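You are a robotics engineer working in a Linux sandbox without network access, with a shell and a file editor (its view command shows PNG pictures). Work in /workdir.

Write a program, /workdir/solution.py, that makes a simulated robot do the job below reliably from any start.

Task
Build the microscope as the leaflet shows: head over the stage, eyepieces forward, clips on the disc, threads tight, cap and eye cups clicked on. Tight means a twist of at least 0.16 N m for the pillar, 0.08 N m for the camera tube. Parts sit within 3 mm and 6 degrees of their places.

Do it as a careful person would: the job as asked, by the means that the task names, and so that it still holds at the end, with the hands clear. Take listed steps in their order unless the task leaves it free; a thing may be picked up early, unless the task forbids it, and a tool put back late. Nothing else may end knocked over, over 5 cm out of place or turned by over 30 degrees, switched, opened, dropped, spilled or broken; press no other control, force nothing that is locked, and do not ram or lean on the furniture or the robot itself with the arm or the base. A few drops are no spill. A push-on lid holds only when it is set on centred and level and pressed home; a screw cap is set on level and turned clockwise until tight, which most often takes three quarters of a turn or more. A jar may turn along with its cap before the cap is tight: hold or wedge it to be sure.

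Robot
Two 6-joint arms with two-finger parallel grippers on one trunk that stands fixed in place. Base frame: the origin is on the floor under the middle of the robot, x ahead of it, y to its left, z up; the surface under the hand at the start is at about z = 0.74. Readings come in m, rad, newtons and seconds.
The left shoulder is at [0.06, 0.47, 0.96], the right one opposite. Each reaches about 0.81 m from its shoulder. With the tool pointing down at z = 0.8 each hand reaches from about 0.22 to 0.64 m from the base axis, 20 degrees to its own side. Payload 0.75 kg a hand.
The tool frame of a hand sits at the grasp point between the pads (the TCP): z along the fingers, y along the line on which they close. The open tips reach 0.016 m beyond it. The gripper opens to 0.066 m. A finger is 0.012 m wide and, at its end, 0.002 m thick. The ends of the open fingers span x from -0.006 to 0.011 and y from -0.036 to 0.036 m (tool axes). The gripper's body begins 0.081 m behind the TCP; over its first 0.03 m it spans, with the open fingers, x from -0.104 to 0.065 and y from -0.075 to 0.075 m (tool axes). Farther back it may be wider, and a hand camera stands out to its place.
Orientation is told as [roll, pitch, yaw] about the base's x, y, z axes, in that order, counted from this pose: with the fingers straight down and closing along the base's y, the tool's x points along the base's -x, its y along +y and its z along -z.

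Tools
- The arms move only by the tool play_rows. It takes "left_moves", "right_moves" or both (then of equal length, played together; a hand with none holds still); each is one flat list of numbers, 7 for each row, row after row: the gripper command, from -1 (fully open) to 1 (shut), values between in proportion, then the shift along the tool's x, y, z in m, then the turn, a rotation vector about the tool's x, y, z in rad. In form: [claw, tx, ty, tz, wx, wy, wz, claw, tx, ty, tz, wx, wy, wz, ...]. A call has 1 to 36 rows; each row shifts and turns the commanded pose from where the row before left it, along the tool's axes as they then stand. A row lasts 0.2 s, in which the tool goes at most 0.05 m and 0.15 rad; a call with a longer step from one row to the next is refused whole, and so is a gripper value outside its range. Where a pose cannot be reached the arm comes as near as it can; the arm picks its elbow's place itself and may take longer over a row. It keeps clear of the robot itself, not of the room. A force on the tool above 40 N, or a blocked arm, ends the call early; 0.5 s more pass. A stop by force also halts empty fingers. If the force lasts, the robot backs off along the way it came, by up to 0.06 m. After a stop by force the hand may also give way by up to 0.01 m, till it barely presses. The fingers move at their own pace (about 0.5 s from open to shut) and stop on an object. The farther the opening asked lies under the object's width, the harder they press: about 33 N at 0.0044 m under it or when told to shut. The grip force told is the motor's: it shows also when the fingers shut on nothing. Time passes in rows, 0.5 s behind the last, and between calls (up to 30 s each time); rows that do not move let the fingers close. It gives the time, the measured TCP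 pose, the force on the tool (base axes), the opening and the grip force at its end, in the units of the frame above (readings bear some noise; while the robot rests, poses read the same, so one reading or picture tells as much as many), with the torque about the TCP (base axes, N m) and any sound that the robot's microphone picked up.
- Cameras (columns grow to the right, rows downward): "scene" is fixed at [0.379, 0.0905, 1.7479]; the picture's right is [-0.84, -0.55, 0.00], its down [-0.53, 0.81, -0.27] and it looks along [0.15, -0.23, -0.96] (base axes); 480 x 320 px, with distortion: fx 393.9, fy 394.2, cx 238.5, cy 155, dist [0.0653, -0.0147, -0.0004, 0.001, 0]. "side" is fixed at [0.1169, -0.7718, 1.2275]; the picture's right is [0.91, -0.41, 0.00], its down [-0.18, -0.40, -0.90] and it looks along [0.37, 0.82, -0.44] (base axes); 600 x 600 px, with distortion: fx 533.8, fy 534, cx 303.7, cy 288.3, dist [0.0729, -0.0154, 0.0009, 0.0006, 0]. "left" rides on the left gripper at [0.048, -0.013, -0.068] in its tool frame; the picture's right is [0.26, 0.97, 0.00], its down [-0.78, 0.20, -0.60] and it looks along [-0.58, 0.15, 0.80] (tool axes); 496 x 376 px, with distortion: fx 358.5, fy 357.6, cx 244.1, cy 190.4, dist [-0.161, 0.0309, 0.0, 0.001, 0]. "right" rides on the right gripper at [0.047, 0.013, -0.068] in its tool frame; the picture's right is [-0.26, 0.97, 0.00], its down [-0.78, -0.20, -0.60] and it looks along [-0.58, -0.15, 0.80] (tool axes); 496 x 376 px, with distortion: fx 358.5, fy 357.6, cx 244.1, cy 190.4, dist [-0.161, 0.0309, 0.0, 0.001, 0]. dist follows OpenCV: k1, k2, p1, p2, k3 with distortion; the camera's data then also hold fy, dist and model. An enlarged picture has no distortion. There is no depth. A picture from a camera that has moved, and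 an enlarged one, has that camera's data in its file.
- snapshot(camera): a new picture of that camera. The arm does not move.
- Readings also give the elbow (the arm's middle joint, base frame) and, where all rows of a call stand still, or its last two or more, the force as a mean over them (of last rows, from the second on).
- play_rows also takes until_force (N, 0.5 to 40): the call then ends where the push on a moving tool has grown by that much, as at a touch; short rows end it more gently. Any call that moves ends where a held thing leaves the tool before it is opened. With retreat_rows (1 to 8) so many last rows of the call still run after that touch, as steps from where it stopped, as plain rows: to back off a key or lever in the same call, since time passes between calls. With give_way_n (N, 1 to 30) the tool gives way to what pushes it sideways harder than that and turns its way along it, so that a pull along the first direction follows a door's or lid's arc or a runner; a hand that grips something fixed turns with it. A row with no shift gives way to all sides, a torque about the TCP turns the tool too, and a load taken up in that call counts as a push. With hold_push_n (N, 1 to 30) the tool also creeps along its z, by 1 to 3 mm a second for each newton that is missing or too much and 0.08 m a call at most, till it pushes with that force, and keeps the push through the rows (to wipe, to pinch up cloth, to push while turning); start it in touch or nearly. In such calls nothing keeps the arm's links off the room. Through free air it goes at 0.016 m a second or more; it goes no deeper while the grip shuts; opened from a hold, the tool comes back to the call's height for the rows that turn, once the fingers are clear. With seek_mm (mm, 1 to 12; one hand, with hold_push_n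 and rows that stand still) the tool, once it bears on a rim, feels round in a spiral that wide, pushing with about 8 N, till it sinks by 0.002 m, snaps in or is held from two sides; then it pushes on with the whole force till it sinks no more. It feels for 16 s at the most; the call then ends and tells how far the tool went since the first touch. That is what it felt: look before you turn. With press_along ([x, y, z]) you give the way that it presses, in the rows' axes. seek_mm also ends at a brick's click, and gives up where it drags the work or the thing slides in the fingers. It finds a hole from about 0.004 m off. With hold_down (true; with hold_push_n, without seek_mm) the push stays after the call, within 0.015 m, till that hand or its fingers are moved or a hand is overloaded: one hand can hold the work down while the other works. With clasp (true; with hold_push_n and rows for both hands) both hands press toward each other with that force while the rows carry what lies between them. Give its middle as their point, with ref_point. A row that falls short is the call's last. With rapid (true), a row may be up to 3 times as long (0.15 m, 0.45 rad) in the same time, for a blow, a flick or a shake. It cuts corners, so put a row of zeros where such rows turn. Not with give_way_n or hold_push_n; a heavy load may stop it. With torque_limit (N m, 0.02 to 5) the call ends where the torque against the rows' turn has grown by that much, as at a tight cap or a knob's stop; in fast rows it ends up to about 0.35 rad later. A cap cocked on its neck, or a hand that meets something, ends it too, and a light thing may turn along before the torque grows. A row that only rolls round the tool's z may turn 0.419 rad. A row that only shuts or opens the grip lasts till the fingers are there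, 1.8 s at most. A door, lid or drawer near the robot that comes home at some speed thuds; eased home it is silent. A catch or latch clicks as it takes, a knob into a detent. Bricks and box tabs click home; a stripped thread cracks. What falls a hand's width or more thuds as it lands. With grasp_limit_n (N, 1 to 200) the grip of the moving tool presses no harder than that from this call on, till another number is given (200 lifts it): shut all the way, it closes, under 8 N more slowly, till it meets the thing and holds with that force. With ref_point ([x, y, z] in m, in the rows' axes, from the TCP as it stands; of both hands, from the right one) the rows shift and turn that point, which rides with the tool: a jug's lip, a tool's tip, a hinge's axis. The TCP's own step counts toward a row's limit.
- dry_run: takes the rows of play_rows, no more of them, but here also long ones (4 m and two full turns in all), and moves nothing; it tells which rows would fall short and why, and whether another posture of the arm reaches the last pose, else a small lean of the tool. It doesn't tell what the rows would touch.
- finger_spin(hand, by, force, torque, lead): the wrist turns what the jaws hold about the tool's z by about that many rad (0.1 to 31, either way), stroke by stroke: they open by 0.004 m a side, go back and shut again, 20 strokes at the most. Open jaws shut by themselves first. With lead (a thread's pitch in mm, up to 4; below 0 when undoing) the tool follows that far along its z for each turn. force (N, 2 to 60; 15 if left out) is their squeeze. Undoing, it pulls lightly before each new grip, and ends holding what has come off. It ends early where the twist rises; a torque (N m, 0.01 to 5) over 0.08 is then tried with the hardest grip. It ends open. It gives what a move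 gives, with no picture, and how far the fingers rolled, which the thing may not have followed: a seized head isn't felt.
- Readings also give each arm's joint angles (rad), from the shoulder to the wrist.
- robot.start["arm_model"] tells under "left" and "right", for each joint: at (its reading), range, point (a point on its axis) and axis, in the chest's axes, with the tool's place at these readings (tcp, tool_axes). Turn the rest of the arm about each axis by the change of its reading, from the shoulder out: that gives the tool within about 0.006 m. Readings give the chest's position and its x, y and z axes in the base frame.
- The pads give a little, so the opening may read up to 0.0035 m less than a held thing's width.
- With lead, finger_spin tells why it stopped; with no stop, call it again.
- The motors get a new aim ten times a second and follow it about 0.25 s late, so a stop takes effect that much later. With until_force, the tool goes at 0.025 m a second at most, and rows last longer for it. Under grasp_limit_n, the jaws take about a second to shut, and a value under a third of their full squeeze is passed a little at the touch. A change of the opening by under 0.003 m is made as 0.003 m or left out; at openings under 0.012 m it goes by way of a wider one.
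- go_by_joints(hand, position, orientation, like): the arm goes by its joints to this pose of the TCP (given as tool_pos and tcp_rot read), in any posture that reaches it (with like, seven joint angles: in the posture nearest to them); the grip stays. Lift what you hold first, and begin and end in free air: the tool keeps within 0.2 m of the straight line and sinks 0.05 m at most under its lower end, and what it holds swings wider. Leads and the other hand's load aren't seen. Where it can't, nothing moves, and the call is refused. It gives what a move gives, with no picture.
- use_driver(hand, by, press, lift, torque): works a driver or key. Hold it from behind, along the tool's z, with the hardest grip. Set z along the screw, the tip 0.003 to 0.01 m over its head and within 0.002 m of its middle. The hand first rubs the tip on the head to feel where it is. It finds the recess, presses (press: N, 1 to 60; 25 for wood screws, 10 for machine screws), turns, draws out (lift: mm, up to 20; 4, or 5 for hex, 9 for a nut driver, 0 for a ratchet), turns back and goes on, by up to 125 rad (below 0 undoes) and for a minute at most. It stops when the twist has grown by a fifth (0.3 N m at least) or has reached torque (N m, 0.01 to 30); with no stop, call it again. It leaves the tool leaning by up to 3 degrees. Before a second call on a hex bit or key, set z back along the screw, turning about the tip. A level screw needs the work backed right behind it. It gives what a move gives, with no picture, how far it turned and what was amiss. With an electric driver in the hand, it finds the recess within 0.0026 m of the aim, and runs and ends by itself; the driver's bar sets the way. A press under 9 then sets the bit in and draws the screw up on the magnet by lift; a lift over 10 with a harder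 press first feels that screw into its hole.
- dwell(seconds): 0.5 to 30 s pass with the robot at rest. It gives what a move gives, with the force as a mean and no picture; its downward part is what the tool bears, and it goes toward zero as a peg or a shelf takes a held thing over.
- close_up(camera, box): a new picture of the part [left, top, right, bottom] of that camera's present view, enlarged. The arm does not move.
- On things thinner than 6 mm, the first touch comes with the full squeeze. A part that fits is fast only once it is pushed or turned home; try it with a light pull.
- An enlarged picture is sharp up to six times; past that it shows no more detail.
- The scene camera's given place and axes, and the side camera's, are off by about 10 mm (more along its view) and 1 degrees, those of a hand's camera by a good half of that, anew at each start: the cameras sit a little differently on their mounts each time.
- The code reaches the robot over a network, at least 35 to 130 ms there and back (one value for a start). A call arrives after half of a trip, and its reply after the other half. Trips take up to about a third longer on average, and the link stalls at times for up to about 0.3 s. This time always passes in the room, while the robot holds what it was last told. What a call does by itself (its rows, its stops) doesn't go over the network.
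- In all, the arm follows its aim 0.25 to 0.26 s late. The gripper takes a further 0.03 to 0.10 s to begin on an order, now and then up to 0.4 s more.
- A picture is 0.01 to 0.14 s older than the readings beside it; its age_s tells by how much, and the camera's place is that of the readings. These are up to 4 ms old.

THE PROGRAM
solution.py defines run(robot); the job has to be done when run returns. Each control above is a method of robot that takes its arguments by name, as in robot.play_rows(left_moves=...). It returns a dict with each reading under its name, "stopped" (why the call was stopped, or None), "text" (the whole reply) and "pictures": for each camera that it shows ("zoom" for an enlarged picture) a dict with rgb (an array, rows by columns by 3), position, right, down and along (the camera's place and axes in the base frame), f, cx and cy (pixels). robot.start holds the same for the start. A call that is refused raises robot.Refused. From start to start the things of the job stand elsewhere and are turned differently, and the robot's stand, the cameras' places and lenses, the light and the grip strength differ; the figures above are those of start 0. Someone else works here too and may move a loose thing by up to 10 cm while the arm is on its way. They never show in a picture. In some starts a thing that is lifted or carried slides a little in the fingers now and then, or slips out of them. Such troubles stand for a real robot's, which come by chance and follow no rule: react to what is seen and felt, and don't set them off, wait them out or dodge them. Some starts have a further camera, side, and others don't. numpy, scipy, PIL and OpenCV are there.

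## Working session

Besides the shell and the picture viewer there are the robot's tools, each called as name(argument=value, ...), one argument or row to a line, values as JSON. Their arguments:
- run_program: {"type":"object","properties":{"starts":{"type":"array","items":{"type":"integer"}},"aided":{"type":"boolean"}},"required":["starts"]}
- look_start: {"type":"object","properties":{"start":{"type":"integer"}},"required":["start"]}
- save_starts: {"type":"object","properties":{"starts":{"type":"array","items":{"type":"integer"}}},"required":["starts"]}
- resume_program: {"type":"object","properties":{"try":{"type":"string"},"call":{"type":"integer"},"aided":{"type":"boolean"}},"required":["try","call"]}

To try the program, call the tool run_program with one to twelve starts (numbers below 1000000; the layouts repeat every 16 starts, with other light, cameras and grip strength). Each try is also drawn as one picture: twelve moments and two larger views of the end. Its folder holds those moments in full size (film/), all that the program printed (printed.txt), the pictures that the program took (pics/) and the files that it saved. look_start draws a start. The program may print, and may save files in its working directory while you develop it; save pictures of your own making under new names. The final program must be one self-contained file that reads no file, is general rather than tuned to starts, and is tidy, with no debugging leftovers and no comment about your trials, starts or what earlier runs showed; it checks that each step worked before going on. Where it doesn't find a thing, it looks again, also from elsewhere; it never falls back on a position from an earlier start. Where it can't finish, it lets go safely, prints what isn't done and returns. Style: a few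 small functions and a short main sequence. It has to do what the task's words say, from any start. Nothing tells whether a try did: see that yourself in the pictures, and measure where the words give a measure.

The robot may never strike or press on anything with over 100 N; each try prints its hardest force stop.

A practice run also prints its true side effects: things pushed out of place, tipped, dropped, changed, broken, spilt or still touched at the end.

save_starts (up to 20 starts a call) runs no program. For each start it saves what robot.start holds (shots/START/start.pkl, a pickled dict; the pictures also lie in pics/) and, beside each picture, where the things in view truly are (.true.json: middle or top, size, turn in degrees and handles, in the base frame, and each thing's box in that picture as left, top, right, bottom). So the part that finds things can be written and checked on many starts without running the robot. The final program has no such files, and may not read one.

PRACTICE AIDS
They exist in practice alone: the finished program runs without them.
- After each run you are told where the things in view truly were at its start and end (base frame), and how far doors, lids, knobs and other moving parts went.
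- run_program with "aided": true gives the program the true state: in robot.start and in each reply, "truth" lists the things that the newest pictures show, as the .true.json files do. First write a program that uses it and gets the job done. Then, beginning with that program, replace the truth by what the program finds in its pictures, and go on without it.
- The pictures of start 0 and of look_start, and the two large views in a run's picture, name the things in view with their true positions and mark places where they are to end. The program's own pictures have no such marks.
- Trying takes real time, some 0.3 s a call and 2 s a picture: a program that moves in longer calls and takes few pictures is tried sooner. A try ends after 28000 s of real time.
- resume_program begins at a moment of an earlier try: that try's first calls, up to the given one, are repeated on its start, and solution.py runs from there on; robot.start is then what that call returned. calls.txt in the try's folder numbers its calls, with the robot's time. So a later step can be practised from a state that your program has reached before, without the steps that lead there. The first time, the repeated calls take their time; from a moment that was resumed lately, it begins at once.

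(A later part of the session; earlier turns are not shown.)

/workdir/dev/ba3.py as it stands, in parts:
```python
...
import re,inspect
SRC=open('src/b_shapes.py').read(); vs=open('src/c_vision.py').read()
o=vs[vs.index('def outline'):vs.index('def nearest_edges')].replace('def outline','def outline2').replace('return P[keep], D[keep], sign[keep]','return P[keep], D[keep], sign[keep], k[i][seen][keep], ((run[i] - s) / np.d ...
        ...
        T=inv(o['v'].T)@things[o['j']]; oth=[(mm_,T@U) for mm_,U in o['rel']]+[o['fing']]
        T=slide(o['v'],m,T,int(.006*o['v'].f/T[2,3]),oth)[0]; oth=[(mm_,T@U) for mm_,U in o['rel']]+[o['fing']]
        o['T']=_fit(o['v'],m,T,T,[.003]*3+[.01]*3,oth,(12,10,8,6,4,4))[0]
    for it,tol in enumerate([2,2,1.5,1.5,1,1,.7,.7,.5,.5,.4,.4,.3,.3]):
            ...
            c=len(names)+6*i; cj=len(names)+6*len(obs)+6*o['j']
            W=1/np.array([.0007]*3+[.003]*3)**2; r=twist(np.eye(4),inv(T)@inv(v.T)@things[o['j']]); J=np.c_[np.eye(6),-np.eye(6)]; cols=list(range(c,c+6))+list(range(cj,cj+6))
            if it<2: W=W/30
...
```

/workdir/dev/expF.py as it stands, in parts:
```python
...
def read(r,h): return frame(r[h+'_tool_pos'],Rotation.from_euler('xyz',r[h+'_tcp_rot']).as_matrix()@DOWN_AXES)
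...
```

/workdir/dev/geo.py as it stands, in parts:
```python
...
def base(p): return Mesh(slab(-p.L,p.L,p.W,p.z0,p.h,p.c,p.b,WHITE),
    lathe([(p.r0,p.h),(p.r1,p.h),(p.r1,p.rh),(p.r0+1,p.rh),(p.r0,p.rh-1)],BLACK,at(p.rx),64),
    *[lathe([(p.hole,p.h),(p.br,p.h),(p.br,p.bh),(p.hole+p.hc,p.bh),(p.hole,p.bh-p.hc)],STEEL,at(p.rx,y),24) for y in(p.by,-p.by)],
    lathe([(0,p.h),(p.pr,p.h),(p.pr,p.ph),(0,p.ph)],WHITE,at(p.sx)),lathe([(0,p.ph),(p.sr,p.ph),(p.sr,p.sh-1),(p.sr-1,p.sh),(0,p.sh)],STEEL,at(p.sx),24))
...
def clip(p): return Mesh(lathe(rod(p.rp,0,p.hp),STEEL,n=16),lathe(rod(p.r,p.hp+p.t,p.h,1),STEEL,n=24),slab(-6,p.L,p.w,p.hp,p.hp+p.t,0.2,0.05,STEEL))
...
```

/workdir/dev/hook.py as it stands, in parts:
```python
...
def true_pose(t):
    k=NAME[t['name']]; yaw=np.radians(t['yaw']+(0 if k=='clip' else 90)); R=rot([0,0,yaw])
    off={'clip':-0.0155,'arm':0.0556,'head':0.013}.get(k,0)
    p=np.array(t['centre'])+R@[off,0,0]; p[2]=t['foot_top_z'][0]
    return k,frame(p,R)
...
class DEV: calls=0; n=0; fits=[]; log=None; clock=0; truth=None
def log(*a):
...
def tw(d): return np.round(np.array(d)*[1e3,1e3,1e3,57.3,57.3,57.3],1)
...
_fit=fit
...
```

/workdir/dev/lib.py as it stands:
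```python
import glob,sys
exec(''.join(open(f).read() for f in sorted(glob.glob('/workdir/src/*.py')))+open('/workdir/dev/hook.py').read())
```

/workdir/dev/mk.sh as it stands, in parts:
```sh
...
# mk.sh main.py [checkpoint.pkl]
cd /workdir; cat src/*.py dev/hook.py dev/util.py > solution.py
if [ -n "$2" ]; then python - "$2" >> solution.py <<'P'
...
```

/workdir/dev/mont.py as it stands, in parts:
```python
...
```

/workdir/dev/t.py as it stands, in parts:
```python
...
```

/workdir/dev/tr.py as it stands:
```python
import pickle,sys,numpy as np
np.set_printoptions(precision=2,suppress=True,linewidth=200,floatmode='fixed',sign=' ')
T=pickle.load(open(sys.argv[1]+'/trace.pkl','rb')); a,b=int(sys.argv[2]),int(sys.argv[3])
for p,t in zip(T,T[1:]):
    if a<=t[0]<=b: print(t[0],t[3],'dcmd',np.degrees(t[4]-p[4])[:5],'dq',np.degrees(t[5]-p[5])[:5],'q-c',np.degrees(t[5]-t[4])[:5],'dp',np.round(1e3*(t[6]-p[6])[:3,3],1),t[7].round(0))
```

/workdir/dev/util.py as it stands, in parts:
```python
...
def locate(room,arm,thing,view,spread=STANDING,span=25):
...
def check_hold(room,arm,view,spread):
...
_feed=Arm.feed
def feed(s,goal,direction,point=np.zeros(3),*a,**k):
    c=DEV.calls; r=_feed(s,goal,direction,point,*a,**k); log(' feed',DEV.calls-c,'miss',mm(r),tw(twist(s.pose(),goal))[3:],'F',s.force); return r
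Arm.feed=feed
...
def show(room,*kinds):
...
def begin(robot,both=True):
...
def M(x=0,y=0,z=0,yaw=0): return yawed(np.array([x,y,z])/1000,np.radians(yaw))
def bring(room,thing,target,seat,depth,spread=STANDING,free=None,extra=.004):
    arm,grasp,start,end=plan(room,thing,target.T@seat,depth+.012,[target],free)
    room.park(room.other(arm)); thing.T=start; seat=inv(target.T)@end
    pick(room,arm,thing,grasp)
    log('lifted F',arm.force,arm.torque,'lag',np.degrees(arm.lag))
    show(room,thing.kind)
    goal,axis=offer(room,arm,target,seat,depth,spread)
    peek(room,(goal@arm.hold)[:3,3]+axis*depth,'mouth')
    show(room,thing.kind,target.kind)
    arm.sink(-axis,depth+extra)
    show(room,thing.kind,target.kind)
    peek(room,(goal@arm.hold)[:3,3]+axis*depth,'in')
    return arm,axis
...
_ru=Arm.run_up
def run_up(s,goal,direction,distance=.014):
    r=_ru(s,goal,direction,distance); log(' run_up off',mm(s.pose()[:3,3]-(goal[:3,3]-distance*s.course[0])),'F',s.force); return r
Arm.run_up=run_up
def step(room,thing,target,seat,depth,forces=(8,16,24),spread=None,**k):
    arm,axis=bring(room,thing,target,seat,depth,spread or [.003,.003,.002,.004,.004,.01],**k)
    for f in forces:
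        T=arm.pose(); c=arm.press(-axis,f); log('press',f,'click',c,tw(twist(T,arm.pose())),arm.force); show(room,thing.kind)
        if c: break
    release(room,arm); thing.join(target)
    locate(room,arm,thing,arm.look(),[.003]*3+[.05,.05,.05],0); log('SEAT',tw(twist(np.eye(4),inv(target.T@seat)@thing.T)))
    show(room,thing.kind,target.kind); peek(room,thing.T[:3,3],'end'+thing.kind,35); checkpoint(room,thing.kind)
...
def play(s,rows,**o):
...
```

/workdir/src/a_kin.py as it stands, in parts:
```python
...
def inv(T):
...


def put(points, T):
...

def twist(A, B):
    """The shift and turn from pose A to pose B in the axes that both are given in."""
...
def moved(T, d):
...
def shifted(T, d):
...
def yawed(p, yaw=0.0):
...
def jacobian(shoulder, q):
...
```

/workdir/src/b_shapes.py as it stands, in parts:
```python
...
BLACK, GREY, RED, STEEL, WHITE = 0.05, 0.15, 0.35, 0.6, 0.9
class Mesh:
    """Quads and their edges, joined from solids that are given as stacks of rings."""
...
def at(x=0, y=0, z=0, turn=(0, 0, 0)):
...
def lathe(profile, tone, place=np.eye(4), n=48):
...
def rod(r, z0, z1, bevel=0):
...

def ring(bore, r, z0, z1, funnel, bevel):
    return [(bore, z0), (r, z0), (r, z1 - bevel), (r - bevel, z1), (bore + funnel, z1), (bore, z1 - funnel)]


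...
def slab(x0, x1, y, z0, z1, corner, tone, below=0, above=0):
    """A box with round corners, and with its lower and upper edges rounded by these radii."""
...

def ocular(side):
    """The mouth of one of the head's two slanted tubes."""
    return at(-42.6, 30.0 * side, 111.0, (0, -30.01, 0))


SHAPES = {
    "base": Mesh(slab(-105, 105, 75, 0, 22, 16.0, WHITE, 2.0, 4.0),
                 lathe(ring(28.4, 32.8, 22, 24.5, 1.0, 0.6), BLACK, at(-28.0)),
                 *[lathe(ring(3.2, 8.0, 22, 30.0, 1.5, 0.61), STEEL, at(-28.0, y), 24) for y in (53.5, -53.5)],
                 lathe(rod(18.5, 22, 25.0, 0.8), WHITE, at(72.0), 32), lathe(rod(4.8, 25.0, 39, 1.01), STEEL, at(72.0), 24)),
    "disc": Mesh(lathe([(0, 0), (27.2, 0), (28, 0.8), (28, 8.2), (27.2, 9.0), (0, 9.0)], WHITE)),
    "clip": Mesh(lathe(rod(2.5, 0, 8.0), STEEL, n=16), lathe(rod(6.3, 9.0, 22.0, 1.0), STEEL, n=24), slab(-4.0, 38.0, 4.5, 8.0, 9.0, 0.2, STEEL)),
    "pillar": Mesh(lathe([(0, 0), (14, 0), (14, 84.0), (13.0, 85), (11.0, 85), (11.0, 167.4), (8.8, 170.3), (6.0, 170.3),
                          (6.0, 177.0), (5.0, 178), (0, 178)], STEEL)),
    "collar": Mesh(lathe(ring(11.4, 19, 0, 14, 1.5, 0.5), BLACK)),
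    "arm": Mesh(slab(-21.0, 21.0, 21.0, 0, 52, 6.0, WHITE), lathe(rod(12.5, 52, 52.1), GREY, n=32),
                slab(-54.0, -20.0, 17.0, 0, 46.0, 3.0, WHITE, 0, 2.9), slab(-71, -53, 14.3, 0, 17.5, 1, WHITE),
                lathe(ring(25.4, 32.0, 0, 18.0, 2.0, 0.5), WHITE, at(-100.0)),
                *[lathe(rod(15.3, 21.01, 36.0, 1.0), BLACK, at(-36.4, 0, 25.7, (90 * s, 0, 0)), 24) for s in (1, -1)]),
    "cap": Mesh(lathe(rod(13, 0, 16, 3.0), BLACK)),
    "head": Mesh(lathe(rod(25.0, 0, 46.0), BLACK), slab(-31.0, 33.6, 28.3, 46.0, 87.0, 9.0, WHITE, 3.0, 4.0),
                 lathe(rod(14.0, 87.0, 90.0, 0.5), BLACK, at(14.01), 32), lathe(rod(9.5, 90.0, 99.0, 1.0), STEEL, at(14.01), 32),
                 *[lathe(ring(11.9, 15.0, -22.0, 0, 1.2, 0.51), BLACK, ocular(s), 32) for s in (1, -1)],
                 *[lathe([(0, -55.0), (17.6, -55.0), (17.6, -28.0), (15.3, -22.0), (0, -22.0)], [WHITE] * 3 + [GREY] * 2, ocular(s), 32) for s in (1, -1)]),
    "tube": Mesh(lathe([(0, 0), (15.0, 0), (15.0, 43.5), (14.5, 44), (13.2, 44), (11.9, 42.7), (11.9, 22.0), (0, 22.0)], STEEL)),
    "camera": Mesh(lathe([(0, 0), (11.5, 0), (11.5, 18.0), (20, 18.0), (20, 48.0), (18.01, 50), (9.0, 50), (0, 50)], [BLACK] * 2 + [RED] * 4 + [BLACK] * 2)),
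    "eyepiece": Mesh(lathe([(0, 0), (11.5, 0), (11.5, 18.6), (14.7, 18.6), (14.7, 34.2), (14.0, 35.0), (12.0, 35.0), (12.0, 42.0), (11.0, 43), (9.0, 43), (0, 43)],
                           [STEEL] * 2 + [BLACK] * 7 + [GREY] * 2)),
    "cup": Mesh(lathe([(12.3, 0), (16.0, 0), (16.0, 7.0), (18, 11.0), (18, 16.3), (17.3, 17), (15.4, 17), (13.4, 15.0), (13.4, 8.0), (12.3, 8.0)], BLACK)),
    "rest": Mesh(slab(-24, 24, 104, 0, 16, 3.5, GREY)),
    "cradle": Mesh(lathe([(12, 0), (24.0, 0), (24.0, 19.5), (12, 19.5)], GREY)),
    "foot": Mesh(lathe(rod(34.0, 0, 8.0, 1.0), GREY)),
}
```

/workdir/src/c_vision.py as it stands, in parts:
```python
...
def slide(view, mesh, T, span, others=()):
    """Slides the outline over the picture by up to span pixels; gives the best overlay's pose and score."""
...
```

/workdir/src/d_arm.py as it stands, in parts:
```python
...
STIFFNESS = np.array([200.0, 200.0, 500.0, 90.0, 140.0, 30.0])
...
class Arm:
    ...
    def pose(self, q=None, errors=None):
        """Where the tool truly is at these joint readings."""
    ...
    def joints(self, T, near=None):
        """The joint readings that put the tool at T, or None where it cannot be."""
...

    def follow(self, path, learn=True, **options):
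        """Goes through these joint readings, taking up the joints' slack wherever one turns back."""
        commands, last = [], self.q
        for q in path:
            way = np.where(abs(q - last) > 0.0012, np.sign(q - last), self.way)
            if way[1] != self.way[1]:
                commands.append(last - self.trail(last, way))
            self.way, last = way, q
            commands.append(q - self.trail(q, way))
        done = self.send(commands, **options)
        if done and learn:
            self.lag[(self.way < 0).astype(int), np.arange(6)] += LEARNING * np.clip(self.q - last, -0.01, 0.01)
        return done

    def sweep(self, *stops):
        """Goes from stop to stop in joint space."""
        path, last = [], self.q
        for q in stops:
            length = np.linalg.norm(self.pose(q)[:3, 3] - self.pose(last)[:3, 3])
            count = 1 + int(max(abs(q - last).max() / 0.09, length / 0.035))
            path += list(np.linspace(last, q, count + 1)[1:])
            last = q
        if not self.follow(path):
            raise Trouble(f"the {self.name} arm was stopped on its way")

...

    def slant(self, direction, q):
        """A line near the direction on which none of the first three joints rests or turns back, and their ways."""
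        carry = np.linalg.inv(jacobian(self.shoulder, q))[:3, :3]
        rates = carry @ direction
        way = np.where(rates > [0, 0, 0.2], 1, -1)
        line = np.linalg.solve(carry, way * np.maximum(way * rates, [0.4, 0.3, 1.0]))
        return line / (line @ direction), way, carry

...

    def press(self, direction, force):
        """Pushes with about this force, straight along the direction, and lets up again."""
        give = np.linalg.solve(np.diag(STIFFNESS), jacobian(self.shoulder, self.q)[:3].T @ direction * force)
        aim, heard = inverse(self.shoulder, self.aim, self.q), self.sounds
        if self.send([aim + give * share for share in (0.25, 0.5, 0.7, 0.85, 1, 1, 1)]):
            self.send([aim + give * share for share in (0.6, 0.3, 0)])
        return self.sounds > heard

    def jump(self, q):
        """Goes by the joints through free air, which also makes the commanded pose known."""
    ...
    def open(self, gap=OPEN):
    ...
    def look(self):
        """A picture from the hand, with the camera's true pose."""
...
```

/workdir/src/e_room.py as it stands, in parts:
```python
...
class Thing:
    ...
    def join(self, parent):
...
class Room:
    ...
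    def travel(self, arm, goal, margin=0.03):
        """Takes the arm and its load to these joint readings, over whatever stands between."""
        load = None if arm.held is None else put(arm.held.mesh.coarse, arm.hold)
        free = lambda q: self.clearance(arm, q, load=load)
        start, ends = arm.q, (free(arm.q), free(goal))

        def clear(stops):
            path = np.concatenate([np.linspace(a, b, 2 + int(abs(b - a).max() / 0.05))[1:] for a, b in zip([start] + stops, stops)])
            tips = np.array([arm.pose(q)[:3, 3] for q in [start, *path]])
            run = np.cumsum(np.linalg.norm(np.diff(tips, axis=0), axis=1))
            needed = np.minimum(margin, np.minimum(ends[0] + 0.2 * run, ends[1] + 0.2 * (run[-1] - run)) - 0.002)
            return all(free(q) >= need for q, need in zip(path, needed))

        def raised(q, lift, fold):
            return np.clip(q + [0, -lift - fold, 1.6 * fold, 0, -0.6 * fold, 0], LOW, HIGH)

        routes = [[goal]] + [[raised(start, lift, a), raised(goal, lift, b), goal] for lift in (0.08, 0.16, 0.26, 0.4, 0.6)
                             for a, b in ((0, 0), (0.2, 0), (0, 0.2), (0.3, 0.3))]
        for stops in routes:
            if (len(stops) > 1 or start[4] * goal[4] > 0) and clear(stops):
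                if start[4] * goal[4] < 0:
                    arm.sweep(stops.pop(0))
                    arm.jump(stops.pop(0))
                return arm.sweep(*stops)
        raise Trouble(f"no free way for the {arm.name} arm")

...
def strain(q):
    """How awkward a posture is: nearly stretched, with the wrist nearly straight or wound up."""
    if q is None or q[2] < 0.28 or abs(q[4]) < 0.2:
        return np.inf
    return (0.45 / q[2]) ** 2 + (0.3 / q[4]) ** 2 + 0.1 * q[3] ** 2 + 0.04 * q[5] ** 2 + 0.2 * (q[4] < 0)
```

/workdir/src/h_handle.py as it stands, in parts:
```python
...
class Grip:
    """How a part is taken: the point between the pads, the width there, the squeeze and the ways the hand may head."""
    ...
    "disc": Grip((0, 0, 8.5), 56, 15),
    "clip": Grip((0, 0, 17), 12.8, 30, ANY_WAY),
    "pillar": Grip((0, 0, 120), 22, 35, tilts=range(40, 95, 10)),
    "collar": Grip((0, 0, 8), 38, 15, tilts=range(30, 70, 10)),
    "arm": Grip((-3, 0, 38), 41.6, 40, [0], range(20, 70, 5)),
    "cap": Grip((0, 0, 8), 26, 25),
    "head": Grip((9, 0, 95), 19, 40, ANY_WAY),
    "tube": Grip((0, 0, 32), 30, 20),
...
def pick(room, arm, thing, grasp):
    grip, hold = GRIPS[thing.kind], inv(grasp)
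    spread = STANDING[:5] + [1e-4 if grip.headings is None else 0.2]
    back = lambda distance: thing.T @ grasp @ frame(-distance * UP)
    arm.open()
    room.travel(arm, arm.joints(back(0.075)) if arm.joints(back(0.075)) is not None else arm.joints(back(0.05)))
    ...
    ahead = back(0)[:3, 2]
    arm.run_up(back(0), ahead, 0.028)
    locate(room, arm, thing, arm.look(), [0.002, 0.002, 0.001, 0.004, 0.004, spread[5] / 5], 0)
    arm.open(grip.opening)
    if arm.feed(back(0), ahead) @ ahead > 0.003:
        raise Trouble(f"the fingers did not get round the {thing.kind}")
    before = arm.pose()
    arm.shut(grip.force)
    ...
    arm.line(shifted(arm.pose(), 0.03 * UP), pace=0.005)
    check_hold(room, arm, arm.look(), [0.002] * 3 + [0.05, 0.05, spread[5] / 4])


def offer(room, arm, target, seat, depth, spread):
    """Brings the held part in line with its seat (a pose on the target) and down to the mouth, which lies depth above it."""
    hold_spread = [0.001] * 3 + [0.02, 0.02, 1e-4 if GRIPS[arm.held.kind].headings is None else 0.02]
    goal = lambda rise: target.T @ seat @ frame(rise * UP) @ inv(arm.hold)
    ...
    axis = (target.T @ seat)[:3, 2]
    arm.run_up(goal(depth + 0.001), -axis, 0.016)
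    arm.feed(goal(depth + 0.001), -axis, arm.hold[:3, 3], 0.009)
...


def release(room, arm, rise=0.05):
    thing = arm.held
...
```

View /workdir/pics/a.png

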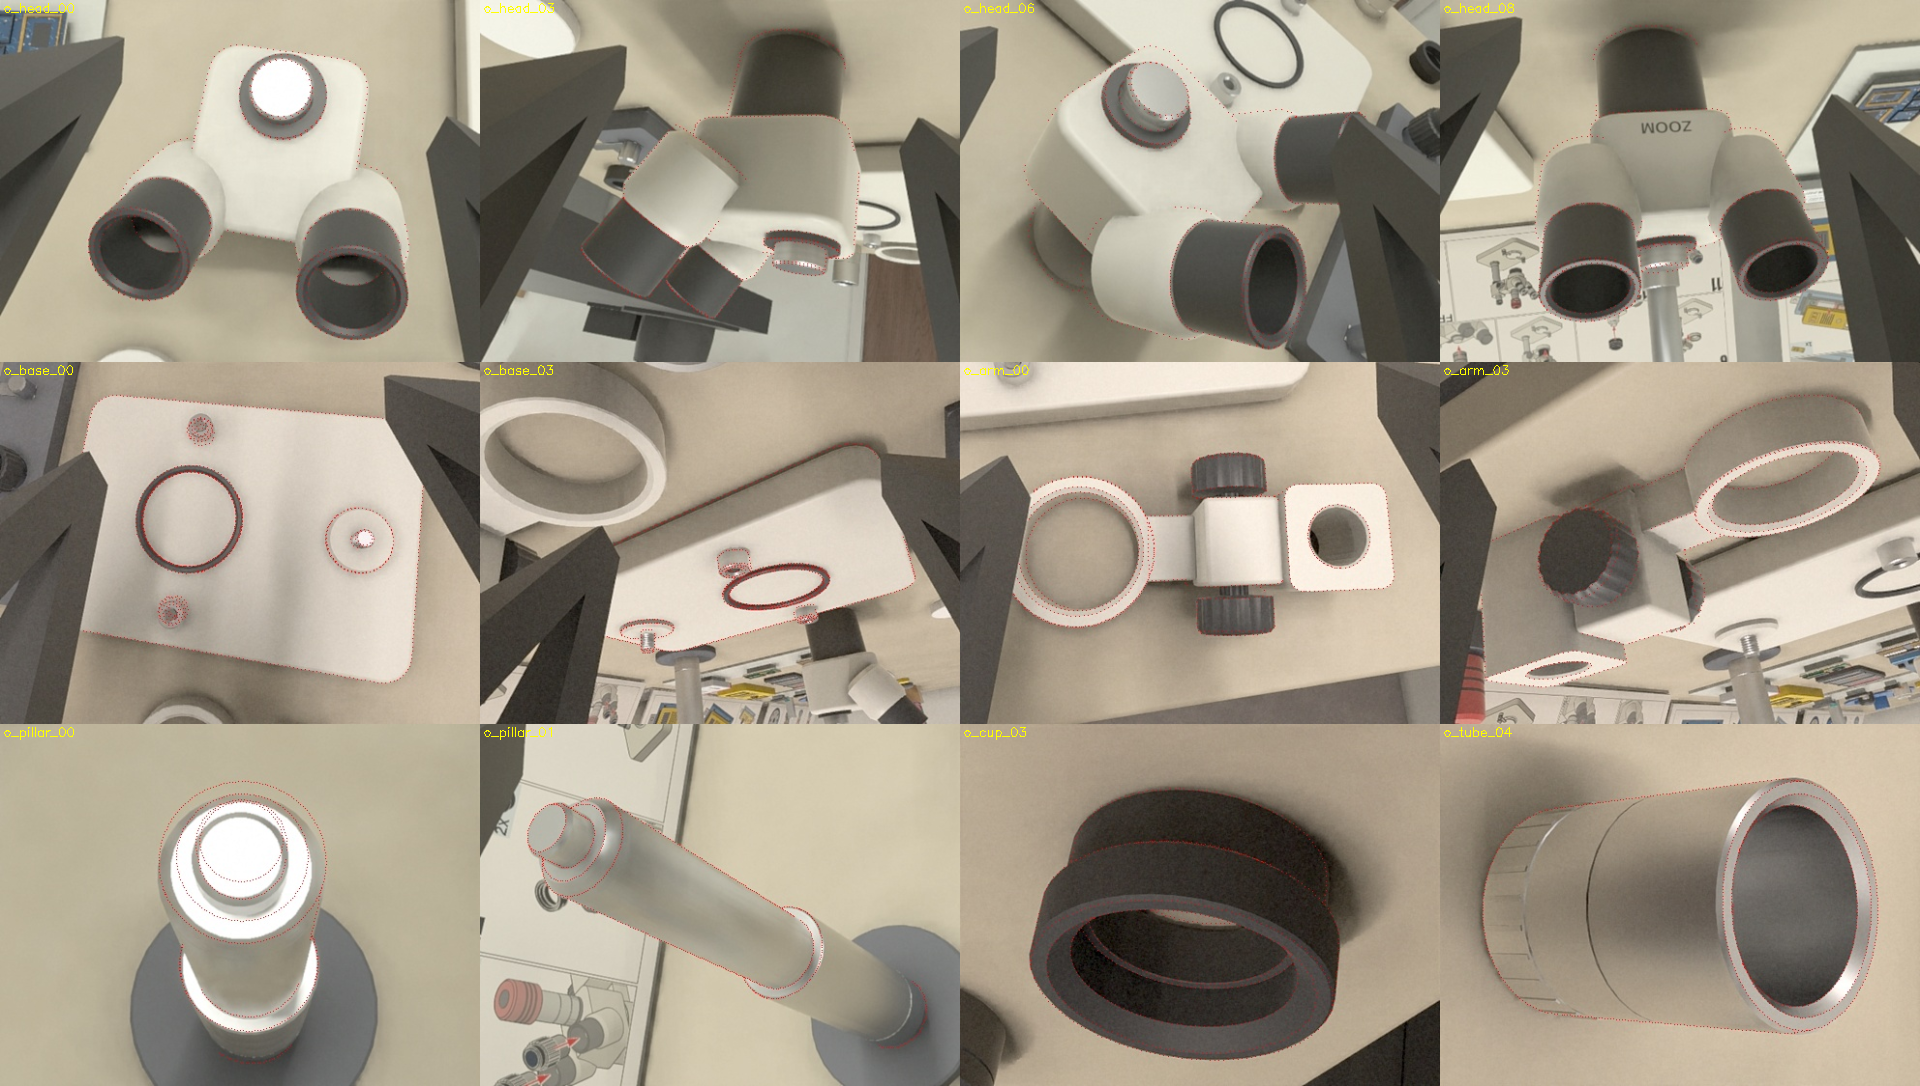

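```bash
cd /workdir; python - <<'E'
s=open('src/b_shapes.py').read()
a=s.index('def ocular(')
s=s[:a]+'''def ocular(side):
    """The mouth of one of the head's two slanted tubes."""
    return at(-43.0, 30 * side, 111.5, (0, -30, 0))


SHAPES = {
    "base": Mesh(slab(-105, 105, 75, 0, 22, 16, WHITE, 2.5, 2.5), lathe(ring(28.6, 32.4, 22, 23.8), BLACK, at(-28)),
                 *[lathe(ring(3.5, 7.8, 22, 30.2, 1.5, 0.8), STEEL, at(-28, y), 24) for y in (54, -54)],
                 lathe(rod(18.4, 22, 24.8), WHITE, at(71.8), 32), lathe(rod(4.8, 24.8, 39, 1), STEEL, at(71.8), 24)),
    "disc": Mesh(lathe(rod(28, 0.5, 8.3), WHITE)),
    "clip": Mesh(lathe(rod(2.5, 0, 8), STEEL, n=16), lathe(rod(6.5, 9, 21.7, 1), STEEL, n=24), slab(-4, 38, 4.5, 8, 9, 0.2, STEEL)),
    "pillar": Mesh(lathe([(0, 0), (14, 0), (14, 84.5), (11, 84.5), (11, 168.5), (9.5, 170.0), (6.0, 170.0), (6.0, 177.0), (5.0, 178), (0, 178)], STEEL)),
    "collar": Mesh(lathe(ring(11.5, 19, 0, 14, 1.2), BLACK)),
    "arm": Mesh(slab(-20.1, 20.1, 20.1, 0, 52, 5.5, WHITE), lathe(rod(12.1, 52, 52.1), GREY, n=32),
                slab(-54, -20, 17.1, 0, 46, 2.7, WHITE, 0, 2.5), slab(-71, -53, 14, 0, 17.5, 1, WHITE),
                lathe(ring(25.5, 32, 0, 17.8, 2), WHITE, at(-100.2)),
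                *[lathe(rod(15.7, 22, 36, 1.5), BLACK, at(-36.1, 0, 26, (90 * s, 0, 0)), 24) for s in (1, -1)]),
    "cap": Mesh(lathe(rod(13, 0, 16, 3), BLACK)),
    "head": Mesh(lathe([(0, 0), (23.0, 0), (25.0, 2.0), (25.01, 46.0), (0, 46.0)], BLACK), slab(-31.0, 33.0, 28.0, 46.0, 87.0, 10.0, WHITE, 3.0, 3.5),
                 lathe(rod(15.0, 87.0, 90.0), BLACK, at(15.5), 32), lathe(rod(10.01, 90.0, 98.5, 0.7), STEEL, at(15.5), 32),
                 *[lathe(ring(11.9, 15, -22, 0, 1.2, 0.5), BLACK, ocular(s), 32) for s in (1, -1)],
                 *[lathe([(0, -54.0), (17.5, -54.0), (17.51, -27.0), (15.2, -22), (0, -22)], [WHITE] * 3 + [GREY] * 2, ocular(s), 32) for s in (1, -1)]),
    "tube": Mesh(lathe([(0, 0), (15.1, 0), (15.1, 42.5), (14.6, 44), (13.2, 44), (12, 42.7), (12, 22), (0, 22)], STEEL)),
    "camera": Mesh(lathe([(0, 0), (11.5, 0), (11.5, 20), (20, 20), (20, 48), (18, 50), (9, 50), (0, 50)], [BLACK] * 2 + [RED] * 4 + [BLACK] * 2)),
    "eyepiece": Mesh(lathe([(0, 0), (11.5, 0), (11.5, 19), (14.9, 19), (14.9, 35), (12, 35), (12, 42), (11, 43), (9, 43), (0, 43)],
                           [STEEL] * 2 + [BLACK] * 6 + [GREY] * 2)),
    "cup": Mesh(lathe([(12.4, 0), (15.8, 0), (15.8, 7.5), (18, 9.3), (18, 16.9), (15.9, 16.9), (13.5, 14.6), (13.5, 9.1), (12.4, 9.1)], BLACK)),
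    "rest": Mesh(slab(-24, 24, 104, 0, 16, 3.5, GREY)),
    "cradle": Mesh(lathe(ring(12, 24, 0, 19.5), GREY)),
    "foot": Mesh(lathe(rod(34, 0, 7.5), GREY)),
}
'''
s=s.replace('''def ring(bore, r, z0, z1, funnel, bevel):
    return [(bore, z0), (r, z0), (r, z1 - bevel), (r - bevel, z1), (bore + funnel, z1), (bore, z1 - funnel)]
''','''def ring(bore, r, z0, z1, funnel=0, bevel=0):
    return [(bore, z0), *rod(r, z0, z1, bevel)[1:-1], (bore + funnel, z1), *([(bore, z1 - funnel)] if funnel else [])]
''')
open('src/b_shapes.py','w').write(s)
s=open('dev/ba3.py').read()
s=s.replace("T=slide(o['v'],m,T,int(.006*o['v'].f/T[2,3]),oth)[0]; oth=[(mm_,T@U) for mm_,U in o['rel']]+[o['fing']]\n        o['T']=_fit(o['v'],m,T,T,[.003]*3+[.01]*3,oth,(12,10,8,6,4,4))[0]",
"rng=np.random.default_rng(0); o['T']=max([_fit(o['v'],m,moved(T,np.r_[rng.normal(0,.002,3),0,0,0]),T,[.003]*3+[.005]*3,oth,(12,10,8,6,4,4,2,2)) for _ in range(12)],key=lambda r:r[1])[0]")
open('dev/ba3.py','w').write(s)
E
export OMP_NUM_THREADS=1 OPENBLAS_NUM_THREADS=1; python dev/ba3.py runs/022_start12/geo.pkl head > /tmp/a 2>&1 & python dev/ba3.py runs/022_start12/geo.pkl pillar > /tmp/b 2>&1; wait; cat /tmp/a /tmp/b;  python dev/mont.py a 3 620 pics/g/o_{head_01,head_03,head_06,head_08,pillar_00,pillar_01}.jpg
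```

```text
head good [0.7  0.63 0.61 0.54 0.59 0.67 0.59 0.64 0.66 0.61] z 738.9 
    23.0>23.31? 25.0>24.79? 2.0>1.40? 25.01>24.65? 46.0>45.54? 31.0>32.13? 33.0>33.63? 28.0>28.78 87.0>87.73? 10.0>11.27? 3.0>2.60? 3.5>2.74? 15.0>15.01 90.0>90.54? 15.5>15.81 10.01>10.61 98.5>98.57? 0.7>0.95 11.9>11.83 1.2>1.22 0.5>0.56 54.0>54.10 17.5>17.43 17.51>18.16 27.0>26.75? 15.2>15.01 43.0>43.20 111.5>111.62?
pillar good [0.21 0.41 0.61 0.61 0.59] z 746.6 
    84.5>83.47? 168.5>169.49? 9.5>9.35? 170.0>170.13? 6.0>5.94 177.0>176.94? 5.0>4.86
```

View /workdir/pics/a.png

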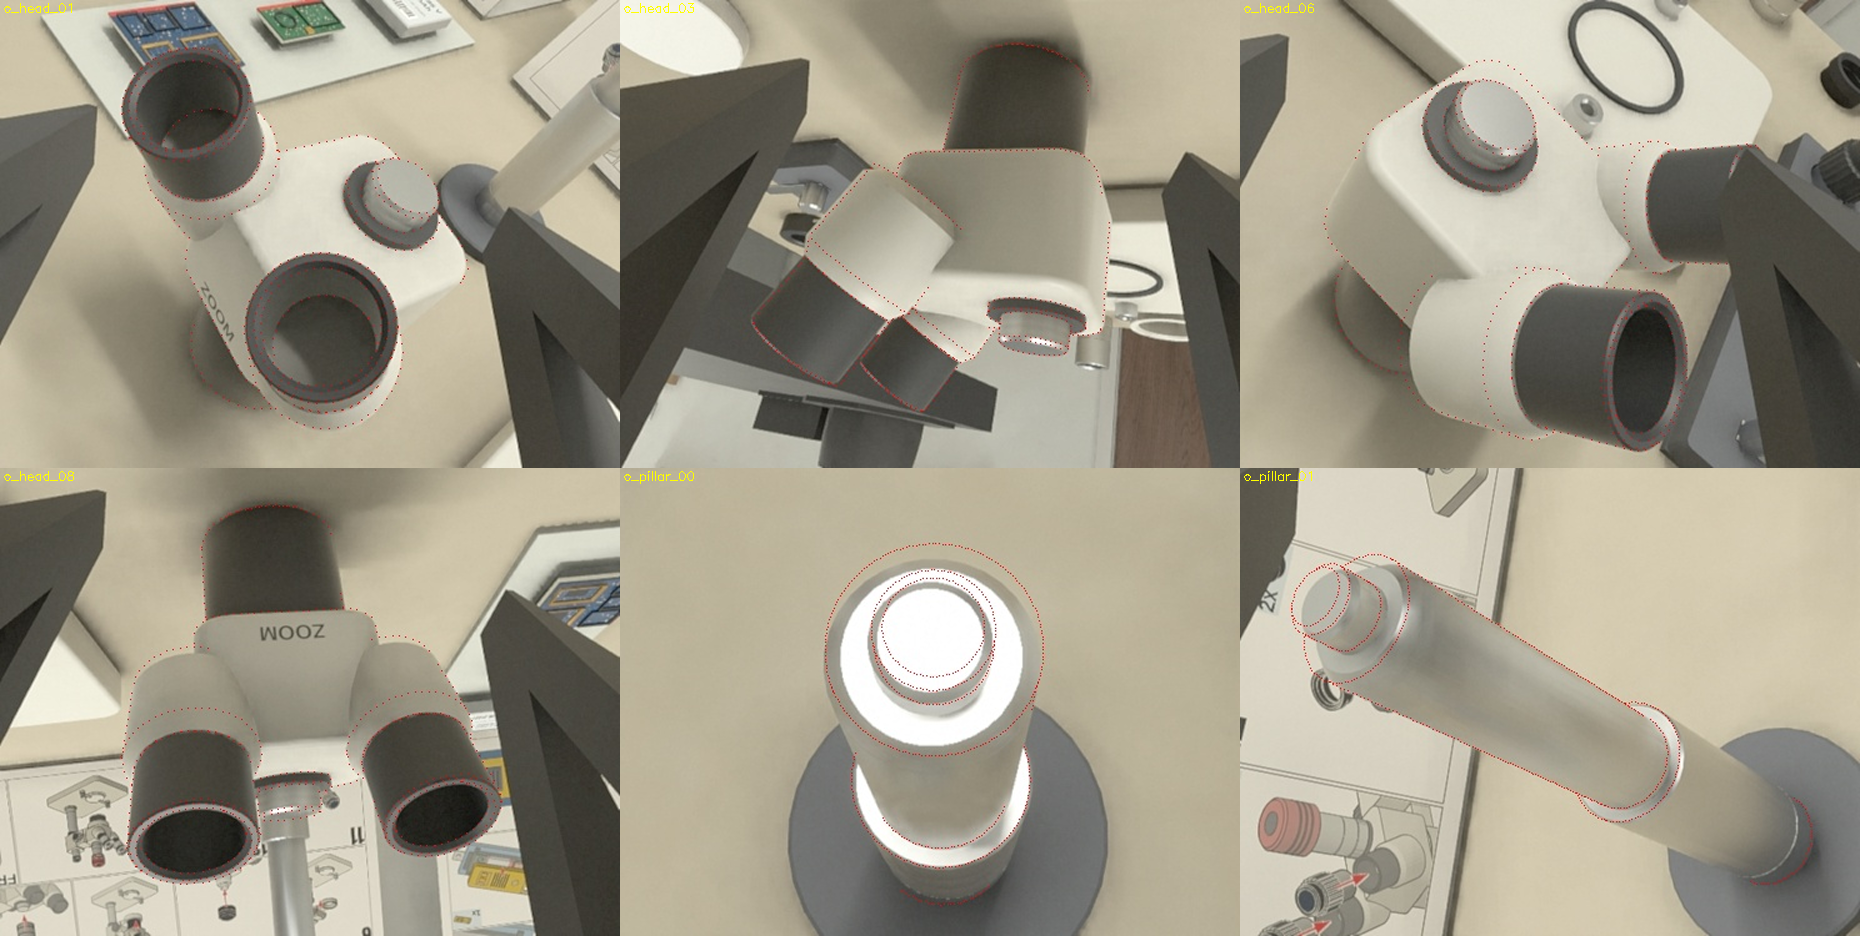

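```bash
cd /workdir; python - <<'E'
s=open('src/b_shapes.py').read()
a=s.index('    "head": Mesh('); b=s.index('    "tube": Mesh(')
s=s[:a]+'''    "head": Mesh(lathe([(0, 0), (23.3, 0), (24.8, 1.5), (24.8, 45.7), (0, 45.7)], BLACK), slab(-32, 33.4, 28.6, 45.7, 87.7, 11, WHITE, 2.7, 2.7),
                 lathe(rod(15, 87.7, 90.5), BLACK, at(15.8), 32), lathe(rod(10.5, 90.5, 98.6, 1), STEEL, at(15.8), 32),
                 *[lathe(ring(11.9, 15, -22, 0, 1.2, 0.5), BLACK, ocular(s), 32) for s in (1, -1)],
                 *[lathe([(0, -54), (17.7, -54), (18, -27), (15, -22), (0, -22)], [WHITE] * 3 + [GREY] * 2, ocular(s), 32) for s in (1, -1)]),
'''+s[b:]
s=s.replace('at(-43.0, 30 * side, 111.5','at(-43.2, 30 * side, 111.6')
s=s.replace('(14, 84.5), (11, 84.5), (11, 168.5), (9.5, 170.0)','(14, 84.5), (11, 84.5), (11, 166.0), (9.3, 170.0)')
open('src/b_shapes.py','w').write(s)
E
python dev/ba3.py runs/022_start12/geo.pkl pillar;  python dev/mont.py a 3 500 pics/g/o_pillar_0[0-2].jpg
```

```text
pillar good [0.34 0.56 0.7  0.62 0.52] z 745.9 
    84.5>83.83? 166.0>165.31? 9.3>9.34 170.0>170.49? 6.0>5.98 177.0>177.95? 5.0>5.00?
```

View /workdir/pics/a.png

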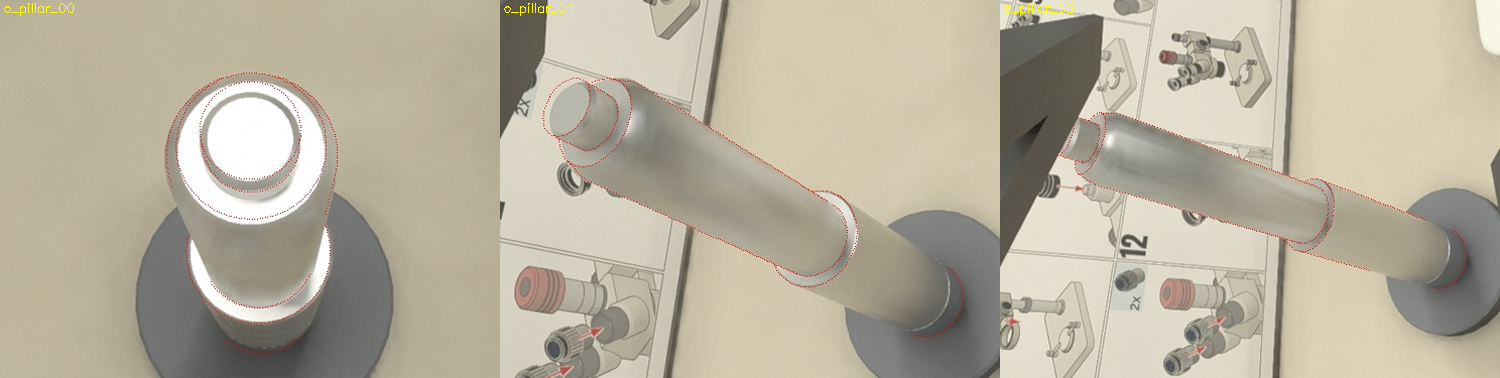

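```bash
cd /workdir; sed -e 's/\[.0007\]\*3+\[.003\]\*3/[.002]*3+[.02]*3/; s/\[.003\]\*3+\[.005\]\*3/[.003]*3+[.02]*3/; s/np.r_\[rng.normal(0,.002,3),0,0,0\]/np.r_[rng.normal(0,.001,3),rng.normal(0,.008,2),0]/; s/range(12)\]/range(30)]/' dev/ba3.py > dev/t.py; python dev/t.py runs/022_start12/geo.pkl pillar;  python dev/mont.py a 3 500 pics/g/o_pillar_0[0-2].jpg
```

```text
pillar good [0.6  0.5  0.63 0.65 0.53] z 746.2 
    84.5>83.45? 166.0>166.54? 9.3>9.08 170.0>169.56 6.0>5.73 177.0>176.68? 5.0>5.33
```

View /workdir/pics/a.png

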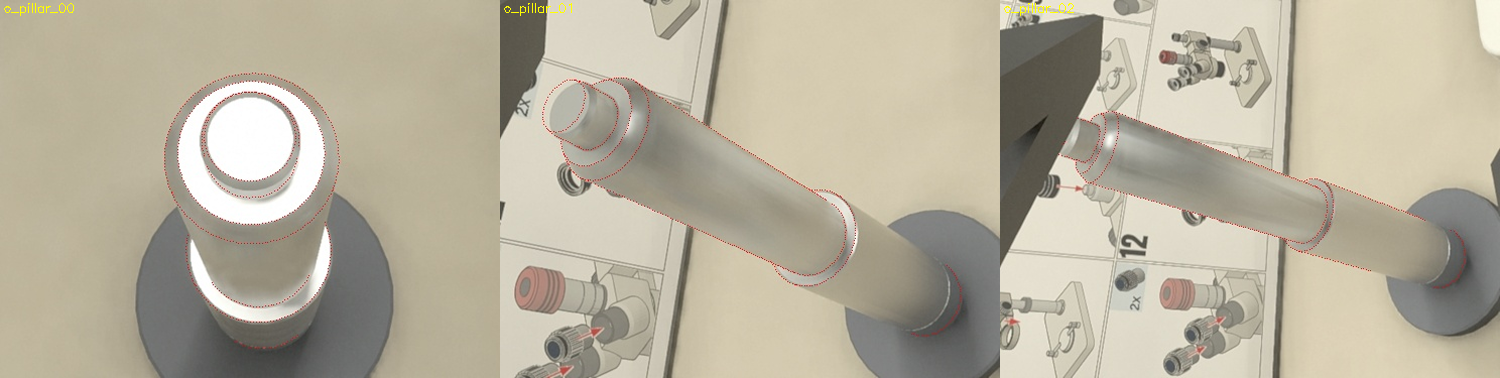

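```bash
cd /workdir
python - <<'E'
s=open('src/b_shapes.py').read()
a=s.index('    "pillar": Mesh('); b=s.index('    "collar": Mesh(')
s=s[:a]+'''    "pillar": Mesh(lathe([(0, 0), (14, 0), (14, 84.7), (11, 84.7), (11, 168), (9.1, 171), (5.8, 171), (5.8, 177.3), (5.2, 178), (0, 178)], STEEL)),
'''+s[b:]
open('src/b_shapes.py','w').write(s)
s=open('src/d_arm.py').read()
a=s.index('    def slant('); b=s.index('    def press(')
s=s[:a]+'''    def run_up(self, goal, direction, distance, slope=0.3):
        """Goes to the start of a feed: a line to the goal, so slanted that waist and elbow never have to turn back on it."""
        carry = np.linalg.inv(jacobian(self.shoulder, self.joints(goal, self.q)))[:3, :3]
        steer = np.array([carry[0], carry[2], direction])
        way, sideways = np.where(steer[:2] @ direction > [0, 0.2], 1, -1), np.linalg.inv(steer)[:, :2]
        line = direction + slope * (sideways / np.linalg.norm(sideways, axis=0)) @ way
        self.course = line, steer, way
        return self.line(*[shifted(goal, -d * line) for d in (distance + 0.01, distance)], pace=0.006)

    def shift(self, step):
        return self.play([[self.claw, *(step @ self.aim[:3, :3]), 0, 0, 0]])

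    def softness(self, direction):
        """How far the tool gives way for each newton."""
        return ((direction @ jacobian(self.shoulder, self.q)[:3]) ** 2 / STIFFNESS).sum()

    def feed(self, goal, point=np.zeros(3), short=0.0, pace=0.001):
        """Steers a point of the tool down the slanted line to its goal, or short of it; gives what it misses by."""
        line, steer, way = self.course
        lost, miss = 0.0, put(point, goal) - put(point, self.pose())
        while miss @ steer[2] > short + pace / 2 and lost < 0.004 + 6 * self.softness(steer[2]):
            left = miss @ steer[2]
            step = np.clip(left / 4, pace, 4 * pace)
            turns = steer[:2] @ (step * line + 0.7 * np.clip(miss - left * line, -0.003, 0.003))
            if not self.shift(np.linalg.solve(steer, [*(way * np.maximum(way * turns, 0)), step])):
                break
            miss = put(point, goal) - put(point, self.pose())
            gain = left - miss @ steer[2]
            lost = lost + step - gain if gain < 0.3 * step else 0.0
        return miss

    def sink(self, direction, depth, force=5):
        """Goes on straight ahead till it is that deep or held up with about this force; gives how far it got."""
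        start, got, lost, soft = self.pose()[:3, 3], 0.0, 0.0, self.softness(direction)
        while got < depth and lost < 0.002 + force * soft:
            step = 0.0015 + 0.5 * soft
            if not self.shift(step * direction):
                break
            gain = (self.pose()[:3, 3] - start) @ direction - got
            got, lost = got + gain, max(0.0, lost + step - gain) if gain < 0.5 * step else 0.0
        return got

'''+s[b:]
s=s.replace("def follow(self, path, learn=True, **options):","def follow(self, path, learn=False, **options):")
s=s.replace("if not self.follow(path):\n            raise","if not self.follow(path, learn=True):\n            raise")
s=s.replace("for d in (distance + 0.01, distance)], pace=0.006)","for d in (distance + 0.01, distance)], pace=0.006, learn=True)")
open('src/d_arm.py','w').write(s)
s=open('src/e_room.py').read()
s=s.replace('''            if (len(stops) > 1 or start[4] * goal[4] > 0) and clear(stops):
                if start[4] * goal[4] < 0:
                    arm.sweep(stops.pop(0))
                    arm.jump(stops.pop(0))
                return''','''            if clear(stops):
                return''').replace("+ 0.2 * (q[4] < 0)","+ 0.5 * (q[4] < 0)")
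open('src/e_room.py','w').write(s)
s=open('src/h_handle.py').read()
s=s.replace("arm.run_up(back(0), ahead, 0.028)","arm.run_up(back(0), ahead, 0.028, 0.2)").replace("arm.feed(back(0), ahead) @ ahead","arm.feed(back(0), pace=0.002) @ ahead")
a=s.index("    arm.run_up(goal(depth + 0.001)"); b=s.index("def release")
s=s[:a]+'''    for _ in range(3):
        arm.run_up(goal(depth + 0.0015), -axis, 0.015)
        arm.feed(goal(depth + 0.0015), arm.hold[:3, 3], 0.008)
        view = arm.look()
        check_hold(room, arm, view, hold_spread)
        locate(room, arm, target, view, np.minimum(spread, [0.001] * 3 + [0.003] * 2 + [0.005]), 0)
        miss = arm.feed(goal(depth + 0.0015), arm.hold[:3, 3])
        if np.linalg.norm(np.cross(miss, axis)) < 0.0008:
            break
    return goal(0), axis


'''+s[b:]
s=s.replace('"arm": Grip((-3, 0, 38), 41.6','"arm": Grip((-3, 0, 38), 40').replace('"head": Grip((9, 0, 95), 19','"head": Grip((15.8, 0, 95), 21').replace('Grip((0, 0, 17), 12.8','Grip((0, 0, 17), 13')
s=s.replace("[0.002] * 3 + [0.05, 0.05, spread[5] / 4]","[0.002] * 3 + [0.02, 0.02, spread[5] / 4]").replace("[0.001] * 3 + [0.02, 0.02, 1e-4","[0.001] * 3 + [0.01, 0.01, 1e-4")
open('src/h_handle.py','w').write(s)
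s=open('dev/util.py').read()
s=s.replace("def feed(s,goal,direction,point=np.zeros(3),*a,**k):\n    c=DEV.calls; r=_feed(s,goal,direction,point,*a,**k)","def feed(s,goal,*a,**k):\n    c=DEV.calls; r=_feed(s,goal,*a,**k)")
s=s.replace("def run_up(s,goal,direction,distance=.014):\n    r=_ru(s,goal,direction,distance)","def run_up(s,goal,direction,distance,*a):\n    r=_ru(s,goal,direction,distance,*a)")
s=s.replace("    log('lifted F',arm.force,arm.torque,'lag',np.degrees(arm.lag))","    log('lifted F',arm.force,arm.torque,'lag',np.degrees(arm.lag).ravel())")
s=s.replace("    arm.sink(-axis,depth+extra)\n","""    if depth>.03:
        if arm.sink(-axis,.016)>.012:
            while True:
                left=(arm.pose()[:3,3]-goal[:3,3])@axis
                if left<.008: break
                arm.line(shifted(goal,axis*max(left-.02,.004)),pace=.005); now=(arm.pose()[:3,3]-goal[:3,3])@axis; log(' down',tw(twist(goal,arm.pose())),arm.force,arm.torque)
                if left-now<.003: break
            arm.sink(-axis,.01)
    else: arm.sink(-axis,depth+extra)
""")
s=s.replace("    release(room,arm); thing.join(target)\n","""    if thing.kind=='arm':
        T=arm.pose()@arm.hold; a=twist(T,target.T@seat)[5]; log('swing',np.degrees(a))
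        arm.line(*[T@yawed((0,0,0),b)@inv(arm.hold) for b in np.linspace(0,a,8)[1:]]); show(room,'arm'); log(arm.force,arm.torque)
        log('press',arm.press(-axis,12)); show(room,'arm')
    release(room,arm); thing.join(target)
""")
open('dev/util.py','w').write(s)
s=open('dev/hook.py').read()
s=s.replace("'arm':0.0556,'head':0.013","'arm':0.056,'head':0.0114")
open('dev/hook.py','w').write(s)
E
cat > dev/m5.py <<'E'
def main(robot):
    room=begin(robot); o=room.one; base=o('base'); P=o('pillar'); P.T=base.T@M(72,0,27)
    for a in room.arms: a.lag[:]=0
    step(room,o('collar'),P,M(0,0,85),.086,(10,))
    step(room,o('arm'),P,M(0,0,99),.072,(),free=True)
    step(room,o('cap'),P,M(0,0,171),.007)
    step(room,o('head'),o('arm'),M(-100,0,-28),.046,(8,16))
E
dev/mk.sh m5.py runs/019_start4/cp_screwed.pkl
```

```text
call 192
```

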